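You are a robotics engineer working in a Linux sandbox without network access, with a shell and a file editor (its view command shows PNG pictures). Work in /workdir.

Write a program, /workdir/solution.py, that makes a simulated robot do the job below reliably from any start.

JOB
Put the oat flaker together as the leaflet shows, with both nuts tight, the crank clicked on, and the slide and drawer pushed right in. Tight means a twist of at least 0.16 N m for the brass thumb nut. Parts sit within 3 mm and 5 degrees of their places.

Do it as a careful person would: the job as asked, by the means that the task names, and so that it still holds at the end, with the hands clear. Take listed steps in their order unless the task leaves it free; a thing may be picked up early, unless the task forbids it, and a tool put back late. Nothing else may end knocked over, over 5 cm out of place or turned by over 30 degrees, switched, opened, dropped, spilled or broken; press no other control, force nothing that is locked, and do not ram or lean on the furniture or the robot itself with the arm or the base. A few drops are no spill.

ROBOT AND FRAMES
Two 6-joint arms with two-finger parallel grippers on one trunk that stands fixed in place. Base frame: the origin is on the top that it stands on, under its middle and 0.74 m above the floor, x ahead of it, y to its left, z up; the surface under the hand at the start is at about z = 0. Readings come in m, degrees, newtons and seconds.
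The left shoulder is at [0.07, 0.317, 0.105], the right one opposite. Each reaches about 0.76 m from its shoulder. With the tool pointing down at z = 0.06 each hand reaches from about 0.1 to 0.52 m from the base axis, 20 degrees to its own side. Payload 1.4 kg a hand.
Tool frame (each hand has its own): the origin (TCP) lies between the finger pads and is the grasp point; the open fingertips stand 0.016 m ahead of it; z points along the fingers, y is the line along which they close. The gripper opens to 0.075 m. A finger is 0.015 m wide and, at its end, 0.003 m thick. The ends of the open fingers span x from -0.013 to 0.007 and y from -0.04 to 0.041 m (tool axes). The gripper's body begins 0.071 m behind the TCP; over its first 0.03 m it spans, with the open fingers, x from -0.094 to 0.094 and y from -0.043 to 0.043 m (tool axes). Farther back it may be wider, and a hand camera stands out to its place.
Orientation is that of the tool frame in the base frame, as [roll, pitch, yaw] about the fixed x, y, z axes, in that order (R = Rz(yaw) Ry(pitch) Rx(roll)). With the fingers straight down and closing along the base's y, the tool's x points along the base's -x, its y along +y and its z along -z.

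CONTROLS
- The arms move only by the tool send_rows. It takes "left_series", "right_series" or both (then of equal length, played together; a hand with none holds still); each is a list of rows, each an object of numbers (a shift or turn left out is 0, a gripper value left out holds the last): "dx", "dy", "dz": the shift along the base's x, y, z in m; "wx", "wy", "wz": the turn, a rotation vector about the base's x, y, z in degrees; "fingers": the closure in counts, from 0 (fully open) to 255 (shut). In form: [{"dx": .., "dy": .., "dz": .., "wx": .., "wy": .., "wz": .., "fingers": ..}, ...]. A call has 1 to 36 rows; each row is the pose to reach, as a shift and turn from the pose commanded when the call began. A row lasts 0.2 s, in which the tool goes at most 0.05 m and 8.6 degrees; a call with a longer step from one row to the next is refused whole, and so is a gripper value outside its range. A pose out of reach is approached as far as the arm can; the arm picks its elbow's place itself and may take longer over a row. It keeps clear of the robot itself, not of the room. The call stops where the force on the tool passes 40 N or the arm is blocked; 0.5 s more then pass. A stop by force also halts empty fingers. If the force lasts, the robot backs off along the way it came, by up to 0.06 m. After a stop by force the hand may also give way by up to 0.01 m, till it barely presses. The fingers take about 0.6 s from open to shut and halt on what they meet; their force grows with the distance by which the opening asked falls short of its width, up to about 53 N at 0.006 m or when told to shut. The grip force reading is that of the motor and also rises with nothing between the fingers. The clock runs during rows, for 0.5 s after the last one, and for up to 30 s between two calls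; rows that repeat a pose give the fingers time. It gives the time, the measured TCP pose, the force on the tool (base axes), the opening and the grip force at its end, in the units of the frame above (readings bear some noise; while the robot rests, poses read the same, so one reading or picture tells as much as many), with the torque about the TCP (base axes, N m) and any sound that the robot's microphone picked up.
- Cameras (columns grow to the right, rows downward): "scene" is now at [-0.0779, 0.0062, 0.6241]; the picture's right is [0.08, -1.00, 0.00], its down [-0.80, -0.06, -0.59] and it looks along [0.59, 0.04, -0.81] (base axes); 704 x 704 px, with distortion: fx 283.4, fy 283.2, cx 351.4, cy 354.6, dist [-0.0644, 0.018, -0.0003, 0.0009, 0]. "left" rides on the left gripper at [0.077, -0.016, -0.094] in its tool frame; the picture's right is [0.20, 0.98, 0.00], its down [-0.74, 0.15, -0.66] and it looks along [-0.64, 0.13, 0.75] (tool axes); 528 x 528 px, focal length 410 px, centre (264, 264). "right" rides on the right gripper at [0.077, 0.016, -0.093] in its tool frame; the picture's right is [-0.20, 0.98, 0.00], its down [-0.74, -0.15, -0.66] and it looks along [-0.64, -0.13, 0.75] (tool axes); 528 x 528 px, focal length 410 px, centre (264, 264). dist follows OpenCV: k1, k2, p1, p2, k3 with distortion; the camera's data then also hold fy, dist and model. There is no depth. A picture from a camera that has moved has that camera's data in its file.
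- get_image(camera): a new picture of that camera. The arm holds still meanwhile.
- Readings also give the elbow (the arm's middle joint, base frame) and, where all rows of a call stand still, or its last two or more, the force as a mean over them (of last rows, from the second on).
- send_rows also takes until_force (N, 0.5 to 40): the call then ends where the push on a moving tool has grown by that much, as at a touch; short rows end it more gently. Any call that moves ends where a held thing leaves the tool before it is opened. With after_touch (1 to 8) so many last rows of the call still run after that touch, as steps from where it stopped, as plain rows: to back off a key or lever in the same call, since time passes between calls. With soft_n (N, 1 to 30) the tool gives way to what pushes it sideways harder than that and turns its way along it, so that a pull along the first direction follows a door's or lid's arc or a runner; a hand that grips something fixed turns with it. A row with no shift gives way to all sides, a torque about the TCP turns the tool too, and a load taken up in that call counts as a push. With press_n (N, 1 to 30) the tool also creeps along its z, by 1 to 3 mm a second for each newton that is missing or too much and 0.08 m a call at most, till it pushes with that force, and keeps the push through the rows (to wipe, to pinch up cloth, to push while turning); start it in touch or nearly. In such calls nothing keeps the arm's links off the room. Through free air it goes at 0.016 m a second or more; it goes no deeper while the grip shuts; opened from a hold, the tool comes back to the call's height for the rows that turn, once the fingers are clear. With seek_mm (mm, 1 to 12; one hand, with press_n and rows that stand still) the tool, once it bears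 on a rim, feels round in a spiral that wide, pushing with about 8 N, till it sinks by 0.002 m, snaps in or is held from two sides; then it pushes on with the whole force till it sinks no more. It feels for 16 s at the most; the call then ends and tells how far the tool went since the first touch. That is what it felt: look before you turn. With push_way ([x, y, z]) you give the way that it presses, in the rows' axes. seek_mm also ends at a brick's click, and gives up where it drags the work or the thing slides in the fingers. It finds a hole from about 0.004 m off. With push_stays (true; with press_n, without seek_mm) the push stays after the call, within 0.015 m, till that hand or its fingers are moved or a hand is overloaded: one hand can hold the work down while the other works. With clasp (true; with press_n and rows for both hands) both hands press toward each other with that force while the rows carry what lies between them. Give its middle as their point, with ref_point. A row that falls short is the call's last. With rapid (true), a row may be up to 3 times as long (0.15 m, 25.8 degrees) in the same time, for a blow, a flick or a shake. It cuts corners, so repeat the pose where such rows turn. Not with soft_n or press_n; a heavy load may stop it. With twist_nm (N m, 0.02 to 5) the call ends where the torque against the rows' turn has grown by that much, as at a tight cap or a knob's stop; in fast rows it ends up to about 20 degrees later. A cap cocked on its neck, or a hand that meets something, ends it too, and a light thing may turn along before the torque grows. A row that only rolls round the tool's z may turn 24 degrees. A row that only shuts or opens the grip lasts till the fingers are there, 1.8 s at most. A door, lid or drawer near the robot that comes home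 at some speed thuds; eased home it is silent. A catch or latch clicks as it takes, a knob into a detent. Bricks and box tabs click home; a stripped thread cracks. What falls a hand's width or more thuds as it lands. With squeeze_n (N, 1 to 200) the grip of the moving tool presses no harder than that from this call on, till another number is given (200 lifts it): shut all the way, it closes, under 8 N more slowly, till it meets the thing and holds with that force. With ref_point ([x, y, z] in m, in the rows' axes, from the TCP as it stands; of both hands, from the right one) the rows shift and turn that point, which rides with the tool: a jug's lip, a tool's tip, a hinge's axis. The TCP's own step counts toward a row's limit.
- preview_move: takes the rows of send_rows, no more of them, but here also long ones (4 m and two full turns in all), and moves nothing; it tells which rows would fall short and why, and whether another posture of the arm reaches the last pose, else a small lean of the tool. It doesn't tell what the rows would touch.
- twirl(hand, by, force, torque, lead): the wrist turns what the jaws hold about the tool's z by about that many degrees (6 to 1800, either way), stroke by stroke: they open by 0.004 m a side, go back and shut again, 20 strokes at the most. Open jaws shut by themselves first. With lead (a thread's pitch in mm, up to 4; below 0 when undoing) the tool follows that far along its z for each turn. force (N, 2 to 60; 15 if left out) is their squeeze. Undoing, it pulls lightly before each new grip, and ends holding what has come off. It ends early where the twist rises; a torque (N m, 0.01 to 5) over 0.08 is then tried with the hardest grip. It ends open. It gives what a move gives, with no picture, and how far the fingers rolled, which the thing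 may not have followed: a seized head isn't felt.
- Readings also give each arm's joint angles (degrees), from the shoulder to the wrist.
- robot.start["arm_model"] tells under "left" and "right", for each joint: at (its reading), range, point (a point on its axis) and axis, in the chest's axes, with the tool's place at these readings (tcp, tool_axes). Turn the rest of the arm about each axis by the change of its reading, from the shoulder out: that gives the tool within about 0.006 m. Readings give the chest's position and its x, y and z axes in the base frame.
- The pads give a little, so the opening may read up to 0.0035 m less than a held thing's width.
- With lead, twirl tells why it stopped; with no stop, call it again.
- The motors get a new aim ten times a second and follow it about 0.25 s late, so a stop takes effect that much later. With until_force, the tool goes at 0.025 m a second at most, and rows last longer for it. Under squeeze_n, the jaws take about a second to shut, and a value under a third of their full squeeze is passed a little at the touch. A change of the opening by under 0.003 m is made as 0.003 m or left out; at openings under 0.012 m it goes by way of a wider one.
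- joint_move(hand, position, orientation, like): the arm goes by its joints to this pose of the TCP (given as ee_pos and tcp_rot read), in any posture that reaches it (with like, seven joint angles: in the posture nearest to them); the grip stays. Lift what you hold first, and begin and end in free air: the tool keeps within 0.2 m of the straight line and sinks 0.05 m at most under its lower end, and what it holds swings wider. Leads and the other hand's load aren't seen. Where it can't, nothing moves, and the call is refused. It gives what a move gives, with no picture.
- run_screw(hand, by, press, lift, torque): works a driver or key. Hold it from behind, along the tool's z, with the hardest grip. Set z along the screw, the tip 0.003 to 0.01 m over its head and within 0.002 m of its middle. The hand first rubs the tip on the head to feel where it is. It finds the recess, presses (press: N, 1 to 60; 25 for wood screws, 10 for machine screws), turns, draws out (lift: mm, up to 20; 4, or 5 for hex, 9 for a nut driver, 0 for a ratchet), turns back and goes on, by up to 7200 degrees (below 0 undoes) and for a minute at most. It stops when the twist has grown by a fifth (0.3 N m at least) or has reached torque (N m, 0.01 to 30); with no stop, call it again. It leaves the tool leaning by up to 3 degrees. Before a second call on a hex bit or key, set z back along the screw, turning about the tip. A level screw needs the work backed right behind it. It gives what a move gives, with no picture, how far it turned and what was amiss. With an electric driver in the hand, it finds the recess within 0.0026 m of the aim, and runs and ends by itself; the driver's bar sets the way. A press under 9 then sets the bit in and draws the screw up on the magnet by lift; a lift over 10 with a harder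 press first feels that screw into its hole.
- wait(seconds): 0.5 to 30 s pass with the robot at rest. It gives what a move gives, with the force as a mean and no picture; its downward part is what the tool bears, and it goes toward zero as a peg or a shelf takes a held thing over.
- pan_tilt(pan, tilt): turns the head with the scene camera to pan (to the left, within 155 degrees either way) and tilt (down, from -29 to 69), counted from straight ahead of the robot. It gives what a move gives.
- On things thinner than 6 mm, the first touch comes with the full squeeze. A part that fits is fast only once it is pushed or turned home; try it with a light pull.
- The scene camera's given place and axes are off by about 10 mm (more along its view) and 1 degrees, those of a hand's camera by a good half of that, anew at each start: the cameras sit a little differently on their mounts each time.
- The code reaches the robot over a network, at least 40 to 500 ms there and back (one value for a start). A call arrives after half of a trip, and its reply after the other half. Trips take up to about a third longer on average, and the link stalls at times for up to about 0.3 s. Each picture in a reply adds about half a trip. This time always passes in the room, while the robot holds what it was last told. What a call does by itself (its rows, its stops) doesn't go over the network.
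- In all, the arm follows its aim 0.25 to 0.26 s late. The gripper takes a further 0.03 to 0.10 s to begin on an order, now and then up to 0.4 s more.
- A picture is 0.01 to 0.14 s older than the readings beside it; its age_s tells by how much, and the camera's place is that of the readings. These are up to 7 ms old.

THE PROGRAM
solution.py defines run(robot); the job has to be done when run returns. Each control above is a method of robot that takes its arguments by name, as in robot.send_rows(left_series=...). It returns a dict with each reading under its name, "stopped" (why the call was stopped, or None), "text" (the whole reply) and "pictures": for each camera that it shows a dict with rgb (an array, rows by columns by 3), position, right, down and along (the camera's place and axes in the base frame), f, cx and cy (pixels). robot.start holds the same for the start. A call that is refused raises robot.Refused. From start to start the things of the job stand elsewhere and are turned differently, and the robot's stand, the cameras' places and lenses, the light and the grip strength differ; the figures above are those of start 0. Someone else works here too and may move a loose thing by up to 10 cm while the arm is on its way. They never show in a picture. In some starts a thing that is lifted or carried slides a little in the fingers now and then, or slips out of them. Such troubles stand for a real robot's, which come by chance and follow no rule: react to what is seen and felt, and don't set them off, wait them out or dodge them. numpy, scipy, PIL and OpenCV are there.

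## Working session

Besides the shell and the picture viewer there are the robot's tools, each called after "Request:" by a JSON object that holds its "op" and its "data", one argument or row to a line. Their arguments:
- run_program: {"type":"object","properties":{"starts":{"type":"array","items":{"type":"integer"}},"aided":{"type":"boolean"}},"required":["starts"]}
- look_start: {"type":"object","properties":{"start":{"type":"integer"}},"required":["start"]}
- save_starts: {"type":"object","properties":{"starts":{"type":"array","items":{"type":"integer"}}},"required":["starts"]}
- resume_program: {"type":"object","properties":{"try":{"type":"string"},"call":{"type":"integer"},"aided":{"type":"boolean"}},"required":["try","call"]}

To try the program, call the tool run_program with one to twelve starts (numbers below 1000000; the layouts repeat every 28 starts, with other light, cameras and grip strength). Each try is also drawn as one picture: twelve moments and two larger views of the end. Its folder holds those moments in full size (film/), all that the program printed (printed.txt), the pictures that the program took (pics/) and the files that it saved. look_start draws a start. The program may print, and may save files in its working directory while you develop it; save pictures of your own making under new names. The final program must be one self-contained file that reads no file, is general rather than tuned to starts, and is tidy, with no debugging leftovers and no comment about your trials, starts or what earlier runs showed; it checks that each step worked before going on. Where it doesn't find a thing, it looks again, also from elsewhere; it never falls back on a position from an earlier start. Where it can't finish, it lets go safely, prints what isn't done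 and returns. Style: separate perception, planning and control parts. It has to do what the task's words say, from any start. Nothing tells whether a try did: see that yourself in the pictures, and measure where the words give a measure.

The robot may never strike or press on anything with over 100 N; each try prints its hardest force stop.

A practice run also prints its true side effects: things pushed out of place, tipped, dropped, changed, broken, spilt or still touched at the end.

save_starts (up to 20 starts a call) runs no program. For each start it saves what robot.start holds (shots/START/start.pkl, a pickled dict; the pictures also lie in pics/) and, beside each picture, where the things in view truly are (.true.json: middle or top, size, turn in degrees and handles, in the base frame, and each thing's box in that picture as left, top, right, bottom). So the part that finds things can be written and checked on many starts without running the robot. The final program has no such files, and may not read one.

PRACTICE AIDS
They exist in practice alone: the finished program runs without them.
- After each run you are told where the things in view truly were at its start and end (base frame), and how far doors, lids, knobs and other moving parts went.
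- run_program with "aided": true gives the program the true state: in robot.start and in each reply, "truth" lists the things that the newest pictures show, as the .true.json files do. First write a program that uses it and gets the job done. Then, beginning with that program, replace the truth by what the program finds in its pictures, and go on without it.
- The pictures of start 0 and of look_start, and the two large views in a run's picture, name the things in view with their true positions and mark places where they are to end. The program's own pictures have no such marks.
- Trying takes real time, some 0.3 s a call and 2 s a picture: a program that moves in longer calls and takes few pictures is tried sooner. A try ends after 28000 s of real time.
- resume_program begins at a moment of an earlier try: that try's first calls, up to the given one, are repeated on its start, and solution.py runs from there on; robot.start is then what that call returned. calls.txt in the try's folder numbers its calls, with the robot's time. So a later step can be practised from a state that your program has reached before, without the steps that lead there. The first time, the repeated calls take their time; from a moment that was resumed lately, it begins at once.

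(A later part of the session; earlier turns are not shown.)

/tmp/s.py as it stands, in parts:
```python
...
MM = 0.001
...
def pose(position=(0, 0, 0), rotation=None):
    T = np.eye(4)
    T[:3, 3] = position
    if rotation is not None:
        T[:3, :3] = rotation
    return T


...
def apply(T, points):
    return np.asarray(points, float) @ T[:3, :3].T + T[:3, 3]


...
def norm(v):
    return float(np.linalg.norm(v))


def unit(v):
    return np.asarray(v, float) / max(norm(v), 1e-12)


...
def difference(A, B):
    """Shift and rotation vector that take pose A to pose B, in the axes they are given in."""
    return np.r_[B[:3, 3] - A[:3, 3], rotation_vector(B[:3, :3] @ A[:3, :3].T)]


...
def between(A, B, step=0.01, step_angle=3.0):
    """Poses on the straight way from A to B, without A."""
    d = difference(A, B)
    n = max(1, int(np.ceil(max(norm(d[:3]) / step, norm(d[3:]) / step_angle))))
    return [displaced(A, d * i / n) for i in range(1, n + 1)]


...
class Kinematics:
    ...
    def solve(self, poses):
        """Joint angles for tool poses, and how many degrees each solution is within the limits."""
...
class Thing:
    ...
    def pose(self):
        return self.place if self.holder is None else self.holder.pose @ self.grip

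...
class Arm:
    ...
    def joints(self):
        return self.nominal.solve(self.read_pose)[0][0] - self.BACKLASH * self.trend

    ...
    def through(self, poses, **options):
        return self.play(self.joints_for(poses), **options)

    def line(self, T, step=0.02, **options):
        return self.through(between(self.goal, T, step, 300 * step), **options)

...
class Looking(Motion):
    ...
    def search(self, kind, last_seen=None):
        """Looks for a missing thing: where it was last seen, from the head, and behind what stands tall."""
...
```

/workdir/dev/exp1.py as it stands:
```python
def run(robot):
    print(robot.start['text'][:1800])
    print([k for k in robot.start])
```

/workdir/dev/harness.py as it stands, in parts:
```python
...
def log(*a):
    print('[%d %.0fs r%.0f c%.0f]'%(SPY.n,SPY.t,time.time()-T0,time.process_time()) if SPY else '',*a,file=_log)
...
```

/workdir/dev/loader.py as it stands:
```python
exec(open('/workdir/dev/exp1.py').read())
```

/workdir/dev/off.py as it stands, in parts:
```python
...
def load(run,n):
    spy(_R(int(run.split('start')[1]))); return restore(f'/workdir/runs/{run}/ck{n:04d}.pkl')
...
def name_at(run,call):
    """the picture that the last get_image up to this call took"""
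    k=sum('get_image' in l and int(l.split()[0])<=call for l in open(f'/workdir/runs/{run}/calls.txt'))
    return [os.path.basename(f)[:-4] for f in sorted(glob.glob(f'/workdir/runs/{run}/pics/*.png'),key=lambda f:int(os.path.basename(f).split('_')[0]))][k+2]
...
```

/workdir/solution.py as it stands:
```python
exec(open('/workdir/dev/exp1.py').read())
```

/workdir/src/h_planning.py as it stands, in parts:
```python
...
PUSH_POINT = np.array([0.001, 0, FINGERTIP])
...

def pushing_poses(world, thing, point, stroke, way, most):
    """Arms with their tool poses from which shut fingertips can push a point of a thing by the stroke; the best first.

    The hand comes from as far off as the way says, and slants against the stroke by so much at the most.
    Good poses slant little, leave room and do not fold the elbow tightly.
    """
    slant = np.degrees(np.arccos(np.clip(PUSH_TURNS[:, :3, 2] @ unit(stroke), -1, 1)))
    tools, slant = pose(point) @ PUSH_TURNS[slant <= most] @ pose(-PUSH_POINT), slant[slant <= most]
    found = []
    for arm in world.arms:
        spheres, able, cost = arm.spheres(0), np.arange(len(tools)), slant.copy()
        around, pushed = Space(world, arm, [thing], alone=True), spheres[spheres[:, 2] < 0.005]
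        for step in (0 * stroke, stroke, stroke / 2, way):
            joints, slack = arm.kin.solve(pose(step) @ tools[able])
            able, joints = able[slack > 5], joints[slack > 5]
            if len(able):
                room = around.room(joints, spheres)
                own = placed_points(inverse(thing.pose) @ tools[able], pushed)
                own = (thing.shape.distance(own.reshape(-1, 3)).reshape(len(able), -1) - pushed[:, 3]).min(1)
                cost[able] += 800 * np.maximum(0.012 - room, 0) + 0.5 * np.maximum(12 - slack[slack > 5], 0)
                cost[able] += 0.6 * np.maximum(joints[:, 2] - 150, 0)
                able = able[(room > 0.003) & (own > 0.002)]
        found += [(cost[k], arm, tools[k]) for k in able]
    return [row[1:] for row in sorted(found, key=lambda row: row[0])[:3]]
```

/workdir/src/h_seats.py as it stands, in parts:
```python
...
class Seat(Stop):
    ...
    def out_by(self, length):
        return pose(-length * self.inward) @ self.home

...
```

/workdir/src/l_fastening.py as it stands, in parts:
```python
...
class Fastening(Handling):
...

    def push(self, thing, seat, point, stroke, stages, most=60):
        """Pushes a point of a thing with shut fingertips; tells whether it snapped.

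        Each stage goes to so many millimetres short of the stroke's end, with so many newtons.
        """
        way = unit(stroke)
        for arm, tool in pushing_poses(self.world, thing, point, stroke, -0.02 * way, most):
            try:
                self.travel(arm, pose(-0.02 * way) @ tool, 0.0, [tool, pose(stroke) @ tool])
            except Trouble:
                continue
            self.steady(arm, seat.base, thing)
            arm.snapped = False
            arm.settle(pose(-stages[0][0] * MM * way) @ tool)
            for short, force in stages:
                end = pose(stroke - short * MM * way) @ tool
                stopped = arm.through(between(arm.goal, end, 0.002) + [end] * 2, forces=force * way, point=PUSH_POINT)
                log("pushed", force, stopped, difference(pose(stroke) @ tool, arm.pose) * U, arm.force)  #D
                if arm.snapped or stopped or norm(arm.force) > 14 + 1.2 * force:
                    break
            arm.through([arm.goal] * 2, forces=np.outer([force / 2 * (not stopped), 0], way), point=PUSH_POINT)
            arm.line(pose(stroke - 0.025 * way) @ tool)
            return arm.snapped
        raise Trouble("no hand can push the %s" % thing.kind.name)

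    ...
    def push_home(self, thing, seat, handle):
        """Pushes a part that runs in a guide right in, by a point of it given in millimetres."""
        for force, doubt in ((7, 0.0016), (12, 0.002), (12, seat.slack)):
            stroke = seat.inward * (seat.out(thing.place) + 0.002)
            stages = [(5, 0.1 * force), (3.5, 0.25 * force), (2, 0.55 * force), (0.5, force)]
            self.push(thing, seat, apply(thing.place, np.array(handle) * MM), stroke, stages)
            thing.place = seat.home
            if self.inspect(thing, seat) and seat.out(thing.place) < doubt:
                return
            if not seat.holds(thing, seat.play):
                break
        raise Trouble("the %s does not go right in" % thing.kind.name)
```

```bash
cd /workdir && cat > /tmp/st.py <<'EOF'
exec(open('/workdir/dev/off.py').read())
rows=[]
for f in sorted(glob.glob('/workdir/runs/06[2-8]_start*/log.txt')):
    run=f.split('/')[3]; L=open(f).read()
    for nm,prev in (('drawer','slide'),('slide','hopper')):
        if 'CHECKPOINT '+prev not in L: continue
        seg=L.split('CHECKPOINT '+prev)[1].split('CHECKPOINT')[0].split('\n')
        P=[(int(l[1:].split()[0]),l) for l in seg if ' pushed ' in l]
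        if not P: continue
        groups=[]
        for n,l in P:
            if groups and n-groups[-1][-1][0]<=1: groups[-1].append((n,l))
            else: groups.append([(n,l)])
        for gi,g in enumerate(groups):
            try:
                name=name_at(run,g[0][0]); d=json.load(open(f'/workdir/runs/{run}/pics/{name}.json'))
            except Exception as e: continue
            side='left' if 'left' in name else 'right'
            st=pickle.load(open(f'/workdir/shots/{int(run.split("start")[1])%28}/start.pkl','rb'))
            R0=Rotation.from_euler('xyz',st[side+'_tcp_rot'],degrees=True).as_matrix()
            C0=np.array([st['pictures'][side][k] for k in ('right','down','along')]).T; C=np.array([d[k] for k in ('right','down','along')]).T
            tz=(C@C0.T@R0)[:,2]
            F=[np.array(re.findall(r'\[([^\]\[]*)\]',l)[-1].split(),float) for n,l in g]
            D=[np.array(re.findall(r'\[([^\]\[]*)\]',l)[-2].split(),float) for n,l in g]
            stop=any('None' not in l for n,l in g)
            rows.append((nm,abs(np.degrees(np.arcsin(tz[1]))),np.degrees(np.arcsin(-tz[2])),run[:3]+run[9:],gi,len(groups),stop,norm(F[0]),D[0][0],norm(F[-1]),D[-1][0]))
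for nm in ('drawer','slide'):
    R=sorted(r for r in rows if r[0]==nm)
    print(nm,len(R))
    for lo,hi in ((0,5),(5,12),(12,18),(18,24),(24,45)):
        S=[r for r in R if lo<=r[1]<hi]
        if S: print('  lateral %d-%d: n %d, stops %d, first-stage F>6: %d, needed another push: %d, down %.0f..%.0f'%(lo,hi,len(S),sum(r[6] for r in S),sum(r[7]>6 for r in S),sum(r[4]<r[5]-1 for r in S),min(r[2] for r in S),max(r[2] for r in S)))
    for r in R:
        if r[6] or r[7]>6 or r[4]<r[5]-1: print('    lat %.0f down %.0f %s %d/%d stop %s F1 %.0f d1 %.1f Fend %.0f dend %.1f'%r[1:])
EOF
python3 /tmp/st.py; grep -n "PUSH_TURNS\|PUSH_POINT" -r src | cut -c1-200
```

```text
drawer 48
  lateral 0-5: n 7, stops 0, first-stage F>6: 3, needed another push: 2, down 25..47
  lateral 5-12: n 5, stops 0, first-stage F>6: 4, needed another push: 0, down 26..45
  lateral 12-18: n 22, stops 2, first-stage F>6: 13, needed another push: 3, down 15..46
  lateral 18-24: n 5, stops 0, first-stage F>6: 2, needed another push: 0, down 36..43
  lateral 24-45: n 9, stops 1, first-stage F>6: 1, needed another push: 1, down 15..37
    lat 0 down 47 062106 0/1 stop False F1 12 d1 -4.6 Fend 14 dend -3.8
    lat 2 down 45 067120 0/2 stop False F1 7 d1 0.9 Fend 10 dend 2.4
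    lat 3 down 46 067127 0/4 stop False F1 8 d1 2.6 Fend 4 dend 16.1
    lat 10 down 35 06298 0/1 stop False F1 6 d1 -5.0 Fend 10 dend -4.2
    lat 11 down 28 06296 0/1 stop False F1 25 d1 -1.7 Fend 25 dend -1.7
    lat 12 down 26 063110 0/1 stop False F1 13 d1 -1.4 Fend 15 dend -0.9
    lat 12 down 45 06299 0/1 stop False F1 10 d1 -0.3 Fend 12 dend 0.2
    lat 12 down 35 062103 0/1 stop False F1 8 d1 -6.0 Fend 11 dend -5.3
    lat 13 down 25 063109 0/2 stop False F1 5 d1 -0.8 Fend 2 dend 12.5
    lat 14 down 35 062104 0/1 stop False F1 15 d1 -3.8 Fend 18 dend -3.0
    lat 14 down 25 067123 0/1 stop False F1 8 d1 -4.4 Fend 8 dend -4.0
    lat 14 down 46 062100 0/1 stop False F1 9 d1 -2.9 Fend 13 dend -2.1
    lat 14 down 27 063111 0/1 stop True F1 3 d1 -5.8 Fend 3 dend -5.8
    lat 15 down 25 067127 2/4 stop False F1 2 d1 14.5 Fend 7 dend 15.5
    lat 15 down 25 067120 1/2 stop False F1 23 d1 0.7 Fend 25 dend 1.7
    lat 15 down 28 067121 0/1 stop False F1 29 d1 -4.5 Fend 29 dend -4.5
    lat 15 down 26 063116 0/1 stop False F1 30 d1 -3.2 Fend 30 dend -3.2
    lat 15 down 17 063109 1/2 stop False F1 10 d1 -2.1 Fend 17 dend -1.3
    lat 16 down 34 063112 0/1 stop False F1 18 d1 -2.2 Fend 20 dend -1.2
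    lat 16 down 15 067127 1/4 stop False F1 2 d1 12.8 Fend 4 dend 18.1
    lat 16 down 15 067127 3/4 stop False F1 13 d1 -1.1 Fend 15 dend -0.5
    lat 16 down 24 06297 0/1 stop False F1 34 d1 -3.9 Fend 34 dend -3.9
    lat 16 down 24 062119 0/1 stop False F1 6 d1 -5.3 Fend 2 dend 7.3
    lat 17 down 28 067130 0/1 stop True F1 4 d1 -5.6 Fend 4 dend -5.6
    lat 17 down 28 062102 0/1 stop False F1 37 d1 -4.6 Fend 37 dend -4.6
    lat 21 down 36 067129 0/1 stop False F1 6 d1 -5.1 Fend 11 dend -4.1
    lat 24 down 36 067126 0/1 stop False F1 6 d1 -4.7 Fend 8 dend -3.1
    lat 29 down 15 063114 0/1 stop False F1 18 d1 -1.2 Fend 21 dend -0.2
    lat 29 down 17 068137 0/2 stop True F1 1 d1 -42.0 Fend 1 dend -42.0
slide 45
  lateral 5-12: n 2, stops 0, first-stage F>6: 2, needed another push: 0, down 15..16
  lateral 12-18: n 40, stops 0, first-stage F>6: 28, needed another push: 0, down 5..24
  lateral 18-24: n 3, stops 0, first-stage F>6: 2, needed another push: 0, down 6..6
    lat 11 down 16 067129 0/1 stop False F1 11 d1 -4.3 Fend 12 dend 2.2
    lat 12 down 15 062101 0/1 stop False F1 8 d1 -3.2 Fend 9 dend 2.5
    lat 12 down 16 063110 0/1 stop False F1 8 d1 -1.7 Fend 9 dend 5.2
    lat 13 down 7 06296 0/1 stop False F1 8 d1 1.9 Fend 7 dend 4.0
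    lat 14 down 7 067124 0/1 stop False F1 9 d1 1.2 Fend 6 dend 3.7
    lat 14 down 16 067126 0/1 stop False F1 11 d1 -5.0 Fend 11 dend -0.4
    lat 14 down 14 063118 0/1 stop False F1 12 d1 -4.8 Fend 14 dend -2.2
    lat 14 down 15 063109 0/1 stop False F1 15 d1 -1.9 Fend 20 dend -1.2
    lat 14 down 16 06298 0/1 stop False F1 10 d1 -2.9 Fend 12 dend 1.1
    lat 15 down 16 062106 0/1 stop False F1 9 d1 -3.1 Fend 9 dend 2.4
    lat 15 down 14 063114 0/1 stop False F1 9 d1 -3.9 Fend 10 dend 0.1
    lat 15 down 6 063115 0/1 stop False F1 10 d1 -2.3 Fend 10 dend 2.9
    lat 15 down 15 062104 0/1 stop False F1 13 d1 -3.8 Fend 14 dend -3.1
    lat 15 down 15 063117 0/1 stop False F1 8 d1 -3.8 Fend 12 dend -1.0
    lat 15 down 14 067120 0/1 stop False F1 11 d1 -5.8 Fend 15 dend -4.7
    lat 15 down 15 062105 0/1 stop False F1 8 d1 -5.3 Fend 12 dend -2.7
    lat 16 down 16 067131 0/1 stop False F1 9 d1 -3.4 Fend 14 dend -1.9
    lat 16 down 5 067123 0/1 stop False F1 7 d1 1.5 Fend 6 dend 3.8
    lat 16 down 15 06299 0/1 stop False F1 12 d1 -4.1 Fend 14 dend 0.9
    lat 16 down 15 063116 0/1 stop False F1 16 d1 -5.2 Fend 8 dend 3.9
    lat 16 down 14 063113 0/1 stop False F1 14 d1 -5.3 Fend 15 dend -3.7
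    lat 16 down 15 067127 0/1 stop False F1 11 d1 -4.3 Fend 11 dend 0.8
    lat 16 down 6 062103 0/1 stop False F1 11 d1 -1.1 Fend 8 dend 4.4
    lat 16 down 14 063112 0/1 stop False F1 8 d1 -3.4 Fend 13 dend -2.1
    lat 16 down 14 067125 0/1 stop False F1 16 d1 -5.0 Fend 21 dend -3.6
    lat 16 down 6 063111 0/1 stop False F1 10 d1 1.0 Fend 9 dend 4.0
    lat 16 down 13 06297 0/1 stop False F1 16 d1 -2.4 Fend 9 dend 3.2
    lat 17 down 14 062119 0/1 stop False F1 16 d1 -4.5 Fend 17 dend -1.7
    lat 17 down 7 067121 0/1 stop False F1 7 d1 1.0 Fend 6 dend 4.0
    lat 18 down 16 062100 0/1 stop False F1 9 d1 -4.9 Fend 13 dend -4.1
    lat 19 down 6 067130 0/1 stop False F1 9 d1 2.0 Fend 7 dend 4.1
    lat 19 down 6 062102 0/1 stop False F1 9 d1 1.4 Fend 8 dend 3.3
src/l_fastening.py:134:                stopped = arm.through(between(arm.goal, end, 0.002) + [end] * 2, forces=force * way, point=PUSH_POINT)
src/l_fastening.py:138:            arm.through([arm.goal] * 2, forces=np.outer([force / 2 * (not stopped), 0], way), point=PUSH_POINT)
src/h_planning.py:497:PUSH_POINT = np.array([0.001, 0, FINGERTIP])
src/h_planning.py:498:PUSH_TURNS = np.array([turn(Z, yaw) @ turn(Y, -pitch) @ FINGERS_DOWN @ turn(Z, roll) for yaw in range(-180, 180, 15)
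src/h_planning.py:508:    slant = np.degrees(np.arccos(np.clip(PUSH_TURNS[:, :3, 2] @ unit(stroke), -1, 1)))
src/h_planning.py:509:    tools, slant = pose(point) @ PUSH_TURNS[slant <= most] @ pose(-PUSH_POINT), slant[slant <= most]
```

```bash
cd /workdir && grep -n "until_force" -r src | cut -c1-160; grep -n "def inspect" -B32 -A22 src/j_skills.py; for f in runs/06[378]_start*/log.txt; do awk '/CHECKPOINT slide/{a=1} /CHECKPOINT drawer/{a=0} a&&/pushed/{p=1} a&&p&&/error drawer/{sub(/.*error drawer/,""); printf "%s ", $0}' $f | tr -s ' ' | cut -c1-150 | sed "s|^|${f:5:12}|"; echo; done | grep -v '^$' | head -40
```

```text
249-    def watch(self, thing, seat):
250-        """Has the free hand look on as a held part goes into its seat, from where it is not in the way."""
251-        arm, self.watcher = thing.holder, self.world.other(thing.holder)
252-        tools = [place @ inverse(thing.grip) for place in (*map(seat.at, seat.entry), seat.place)]
253-        rows = arm.joints_for(tools + [seat.backed_off(tools[-1])])
254-        for farther in (1.0, 1.3, 1.6):
255-            if self.look_at_seat(self.watcher, seat, seat.mouth - 0.005 * seat.inward, farther) and arm.allows(rows):
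256-                return
257-        self.watcher = None
258-        self.park(self.world.other(arm))
259-
260-    def examine(self, thing, seat, arms=(), out=0.0):
261-        """Whether a part sits well, as seen by these arms from where they are or else from the side; None if unseen."""
262-        def views():
263-            if arms:
264-                yield [self.cameras.of_hand(arm) for arm in arms]
265-            self.watcher = None
266-            for arm in self.nearer_arms(thing.middle):
267-                yield list(filter(None, [self.look_at_seat(arm, seat, thing.middle)]))
268-
269-        sits = None
270-        for pictures in filter(None, views()):
271-            found = find_in_seat(self.world, pictures, thing, seat)
272-            show(found, "inspect")  #D
273-            if found.support[thing] > 0.5 and found.count[thing] > 25 and found.support[seat.base] > 0.3:
274-                found.accept()
275-                log("error", thing.kind.name, difference(seat.home, thing.place) * U)  #D
276-                sits = seat.holds(thing, out)
277-                if sits:
278-                    break
279-        return sits
280-
281:    def inspect(self, thing, seat, arms=(), out=0.0):
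282-        """Tells whether a part sits well; one that is not to be seen at its seat is struck off."""
283-        sits = self.examine(thing, seat, arms, out)
284-        if sits is None:
285-            self.world.lose(thing)
286-            raise Trouble("the %s is not in its place" % thing.kind.name)
287-        return sits
288-
289-    def steady(self, arm, *anchors):
290-        """Fixes where an empty hand is against the anchors."""
291-        align(self.world, self.cameras.of_hand(arm), *anchors)
063_start109 [-2.74 -1.31 -0.1 0.06 -0.7 1.19] [-3.51 -0.61 0.48 0.01 -0.54 0.61] [-1.16 -0.18 0.97 0.26 0.68 0.9 ] 
063_start110 [ 1.34 0.52 -0.08 0.08 0.19 0.4 ] 
063_start111 [-0.07 0.59 0.54 -0.5 -0.63 -0.56] 
063_start112 [-0.01 -0.54 0.55 0.43 -0.72 0.5 ] 
063_start114 [ 0.87 0.13 0.12 0.07 -0.62 0.03] 
063_start115 [ 0.09 0.64 0.51 -0.5 -0.66 -0.5 ] 
063_start116 [ 0.41 -0.74 0.39 0.13 -1.05 0.27] 
063_start117 [ 0.28 -1.62 0.4 -0.15 -0.39 0.38] 
067_start120 [-24.24 0.6 -0.42 -0.29 -0.56 -0.17] [-24.32 -1.54 0.04 0.03 -0.55 0.5 ] [-0.19 -0.83 0.88 -0.49 0.23 -0.83] 
067_start121 [ 0.73 -0.67 0.1 0.41 -0.84 0.39] 
067_start123 [-0.06 0.42 0.76 -0.58 -0.64 -0.55] 
067_start125 [-0.57 -0.83 1. -0.94 -0.55 -0.92] 
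067_start126 [ 0.52 0.06 0.13 -0.03 -0.58 -0.23] 
067_start127 [-15.45 -0.02 -0.32 0.29 -0.43 -0.57] [-15.67 1.59 0.05 -0.19 -0.43 -1.33] [-24.94 -2.31 -0.13 0.28 -0.5 2.08] [-26.11 -1.32 0.85 -0.46 0.38 0.79] [-
067_start128 [ 0.8 -1.56 -0.05 -0.03 0.07 -0.43] 
067_start129 [ 0.47 0.76 0.5 0.28 -1.17 0.33] 
067_start130 [ 0.44 0.93 0.14 -0.13 -0.39 -0.16] 
067_start131 [ 0.93 0.16 0.07 -0.22 -0.98 -0.53] 
068_start122 [ 0.32 -0.98 0.25 -0.34 -1.04 -0.45] 
068_start124 [ 0.17 1.47 -0.14 -0.3 -0.28 -1.03] 
068_start127 [ 0.11 -0.27 0.82 0.57 -1.19 0.57] 
068_start132 [ 0. 0.43 0.58 -0.46 -0.56 -0.48] 
068_start133 [ 0.38 0.3 0.16 -0.09 -0.3 0.1 ] 
068_start134 [ 0.59 -0.23 0.17 -0.16 -0.63 0.06] 
068_start135 [ 0.49 0.58 0.53 0.33 -1.47 0.36] 
068_start136 [ 0.45 0.48 0.43 0.41 -0.97 0.52] 
068_start137 [-24.96 -0.73 0.03 0.02 -0.93 -0.65] [-26.01 1.3 0.42 -0.43 0.71 -1.18] [ 1.21 -0.69 -0.09 0.17 -1.15 0.51] 
068_start138 [-0.79 0.16 0.6 -0.43 0.74 -0.99] 
068_start139 [ 0.12 0.27 0.27 -0.19 -0.32 -0.15] 
068_start140 [-0.75 0. 0.55 0.42 0.71 1.12] 
```

```bash
cd /workdir && for f in runs/06[378]_start*/log.txt; do awk '/CHECKPOINT hopper/{a=1} /CHECKPOINT slide/{a=0} a&&/pushed/{p=1} a&&p&&/error slide/{sub(/.*error slide \[ */,""); printf "%s ", $1}' $f; done; echo; cat > /tmp/pp.py <<'EOF'
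exec(open('/workdir/dev/off.py').read())
src=open('/workdir/src/h_planning.py').read()
i=src.index('def pushing_poses'); new=src[i:].replace('def pushing_poses','def pp2').replace("0.6 * np.maximum(joints","W * np.maximum(joints").replace("slant.copy()","slant + LAT * np.maximum(np.degrees(np.arcsin(abs(tools[:, :3, 2] @ np.cross(Z, unit(stroke))))) - 18, 0)")
exec(new)
for st in (122,124,127,132,133,134,135,136,137,138,139,140):
    run='068_start%d'%st
    L=open(f'/workdir/runs/{run}/log.txt').read()
    n=int(re.search(r'\[(\d+) [^\n]*CHECKPOINT drawer',L).group(1))
    s=load(run,n)
    for nm in ('drawer',):
        step=[x for x in s.steps if x.name==nm][0]; t,seat=step.part,step.seat
        keep=t.place; t.place=seat.out_by(0.046 if nm=='drawer' else 0.02)
        stroke=seat.inward*(seat.out(t.place)+0.002); pt=apply(t.place,np.array(s.HANDLES[nm])*MM)
        out=[]
        for W,LAT in ((0,0),(0.6,0),(0,2),(0.3,2),(0.6,2)):
            r=pp2(s.world,t,pt,stroke,-0.02*unit(stroke),60)
            if not r: out.append('none'); continue
            a,T=r[0]; q=a.kin.solve(T)[0][0]
            out.append('%s e%.0f l%2.0f d%.0f'%('L' if a is s.left else 'R',q[2],abs(np.degrees(np.arcsin(T[1,2]))),np.degrees(np.arcsin(-T[2,2]))))
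        t.place=keep
        print(st,nm,'Y %5.2f'%s.world.frame.place[1,3],' | '.join(out))
EOF
python3 /tmp/pp.py; sed -n 495,501p src/h_planning.py
```

```text
-0.15 0.13 -1.33 -0.84 0.63 -0.25 -0.17 -0.17 -0.32 -0.25 -0.22 -0.1 0.7 -0.92 -0.23 0.25 -0.15 -0.77 -0.04 -0.2 -0.25 0.55 0.58 -0.22 0.09 -0.28 -0.33 0.16 0.09 -1.84 -0.16 -1.03 -0.88 
122 drawer Y -0.00 L e152 l14 d25 | L e152 l14 d25 | L e152 l14 d25 | L e152 l14 d25 | L e152 l14 d25
124 drawer Y -0.10 R e165 l14 d25 | L e147 l29 d15 | R e165 l14 d25 | R e138 l 0 d35 | R e138 l 0 d35
127 drawer Y  0.00 L e123 l 0 d45 | L e123 l 0 d45 | L e123 l 0 d45 | L e123 l 0 d45 | L e123 l 0 d45
132 drawer Y -0.05 L e152 l27 d25 | R e144 l12 d35 | R e144 l12 d35 | R e144 l12 d35 | R e144 l12 d35
133 drawer Y -0.00 L e122 l 0 d45 | L e122 l 0 d45 | L e122 l 0 d45 | L e122 l 0 d45 | L e122 l 0 d45
134 drawer Y -0.00 L e121 l11 d45 | L e121 l11 d45 | L e121 l11 d45 | L e121 l11 d45 | L e121 l11 d45
135 drawer Y  0.05 L e162 l14 d25 | L e140 l12 d35 | L e162 l14 d25 | L e140 l12 d35 | L e140 l12 d35
136 drawer Y  0.11 R e147 l29 d15 | R e147 l29 d15 | L e144 l 0 d35 | L e144 l 0 d35 | L e144 l 0 d35
137 drawer Y  0.05 R e162 l29 d15 | L e140 l12 d35 | L e161 l14 d25 | L e140 l12 d35 | L e140 l12 d35
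138 drawer Y -0.01 L e151 l14 d25 | L e151 l14 d25 | L e151 l14 d25 | L e151 l14 d25 | L e151 l14 d25
139 drawer Y -0.10 R e164 l14 d25 | R e141 l 0 d35 | R e164 l14 d25 | R e141 l 0 d35 | R e141 l 0 d35
140 drawer Y  0.05 R e151 l27 d25 | R e143 l24 d35 | L e124 l 0 d45 | L e124 l 0 d45 | L e124 l 0 d45


PUSH_POINT = np.array([0.001, 0, FINGERTIP])
PUSH_TURNS = np.array([turn(Z, yaw) @ turn(Y, -pitch) @ FINGERS_DOWN @ turn(Z, roll) for yaw in range(-180, 180, 15)
                       for pitch in range(5, 91, 10) for roll in range(-180, 180, 30)])
```

```bash
cd /workdir && python3 - <<'EOF'
def sub(p,a,b):
    s=open(p).read(); assert s.count(a)==1,(p,a); open(p,'w').write(s.replace(a,b))
p='/workdir/src/h_planning.py'
sub(p,"0.6 * np.maximum(joints[:, 2] - 150, 0)","0.3 * np.maximum(joints[:, 2] - 150, 0)")
sub(p,"    Good poses slant little, leave room and do not fold the elbow tightly.\n","    Good poses leave room, spare the elbow and slant little, least of all sideways, which cocks a part in its guide.\n")
sub(p,"""    found = []
    for arm in world.arms:
        spheres, able, cost = arm.spheres(0), np.arange(len(tools)), slant.copy()
""","""    sideways = np.degrees(np.arcsin(np.abs(tools[:, :3, 2] @ np.cross(Z, unit(stroke))).clip(0, 1)))
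    found = []
    for arm in world.arms:
        spheres, able, cost = arm.spheres(0), np.arange(len(tools)), slant + 2 * np.maximum(sideways - 18, 0)
""")
p='/workdir/src/l_fastening.py'
sub(p,"def push(self, thing, seat, point, stroke, stages, most=60):","def push(self, thing, seat, point, stroke, stages, most=60, **options):")
sub(p,"""                stopped = arm.through(between(arm.goal, end, 0.002) + [end] * 2, forces=force * way, point=PUSH_POINT)
""","""                rows = between(arm.goal, end, 0.002) + [end] * 2
                stopped = arm.through(rows, forces=force * way, point=PUSH_POINT, **options)
""")
sub(p,"""            arm.line(pose(stroke - 0.025 * way) @ tool)
""","""            reached = np.clip(difference(tool, arm.pose)[:3] @ way, 0.002, norm(stroke))
            arm.line(pose((reached - 0.025) * way) @ tool)
""")
sub(p,"for force, doubt in ((7, 0.0016), (12, 0.002), (12, seat.slack)):","for force, doubt in ((7, 0.0011), (12, 0.0014), (12, 0.002), (12, seat.slack)):")
sub(p,"np.array(handle) * MM), stroke, stages)","np.array(handle) * MM), stroke, stages, until_force=15)")
EOF
sed -n 58,94p src/a_geometry.py; python3 dev/build.py /tmp/s.py; cat dev/full.py; grep -c "CHECKPOINT slide" runs/068_start137/log.txt; grep "CHECKPOINT" runs/068_start137/log.txt | tail -4;  grep "CHECKPOINT" runs/067_start130/log.txt | tail -4
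```

```text
    return (angle + period / 2) % period - period / 2


def norm(v):
    return float(np.linalg.norm(v))


def unit(v):
    return np.asarray(v, float) / max(norm(v), 1e-12)


def rotation_vector(R):
    return np.degrees(Rotation.from_matrix(R[:3, :3]).as_rotvec())


def difference(A, B):
    """Shift and rotation vector that take pose A to pose B, in the axes they are given in."""
    return np.r_[B[:3, 3] - A[:3, 3], rotation_vector(B[:3, :3] @ A[:3, :3].T)]


def displaced(T, step):
    """Pose T after a shift and a turn about its own origin, as given by difference()."""
    return pose(T[:3, 3] + step[:3], turn(step[3:], 1.0)[:3, :3] @ T[:3, :3])


def lifted(T, height):
    return shift(z=height) @ T


def between(A, B, step=0.01, step_angle=3.0):
    """Poses on the straight way from A to B, without A."""
    d = difference(A, B)
    n = max(1, int(np.ceil(max(norm(d[:3]) / step, norm(d[3:]) / step_angle))))
    return [displaced(A, d * i / n) for i in range(1, n + 1)]


FINGERS_DOWN = turn(Y, 180)
undefined set()
unused defs set()
unused globals set()
set-only attrs set()
unused local resting {'_place'}
lines 3129 long []
exec(open('/workdir/dev/harness.py').read())
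def run(robot):
    go(DevJob(spy(robot)))
    import resource; log('mem',resource.getrusage(resource.RUSAGE_SELF).ru_maxrss//1024)
1
[841 1378s r1424 c102] CHECKPOINT hopper
[920 1498s r1550 c121] CHECKPOINT slide
[1016 1684s r1736 c166] CHECKPOINT drawer
[1054 1742s r1793 c172] CHECKPOINT lid
[711 1261s r1313 c93] CHECKPOINT hopper
[779 1367s r1434 c107] CHECKPOINT slide
[825 1445s r1525 c120] CHECKPOINT drawer
[854 1485s r1568 c125] CHECKPOINT lid
```

```bash
cd /workdir && cp -r src snap/s22 && cp dev/full.py dev/exp1.py && cp dev/loader.py solution.py
```

```text
(no output)
```

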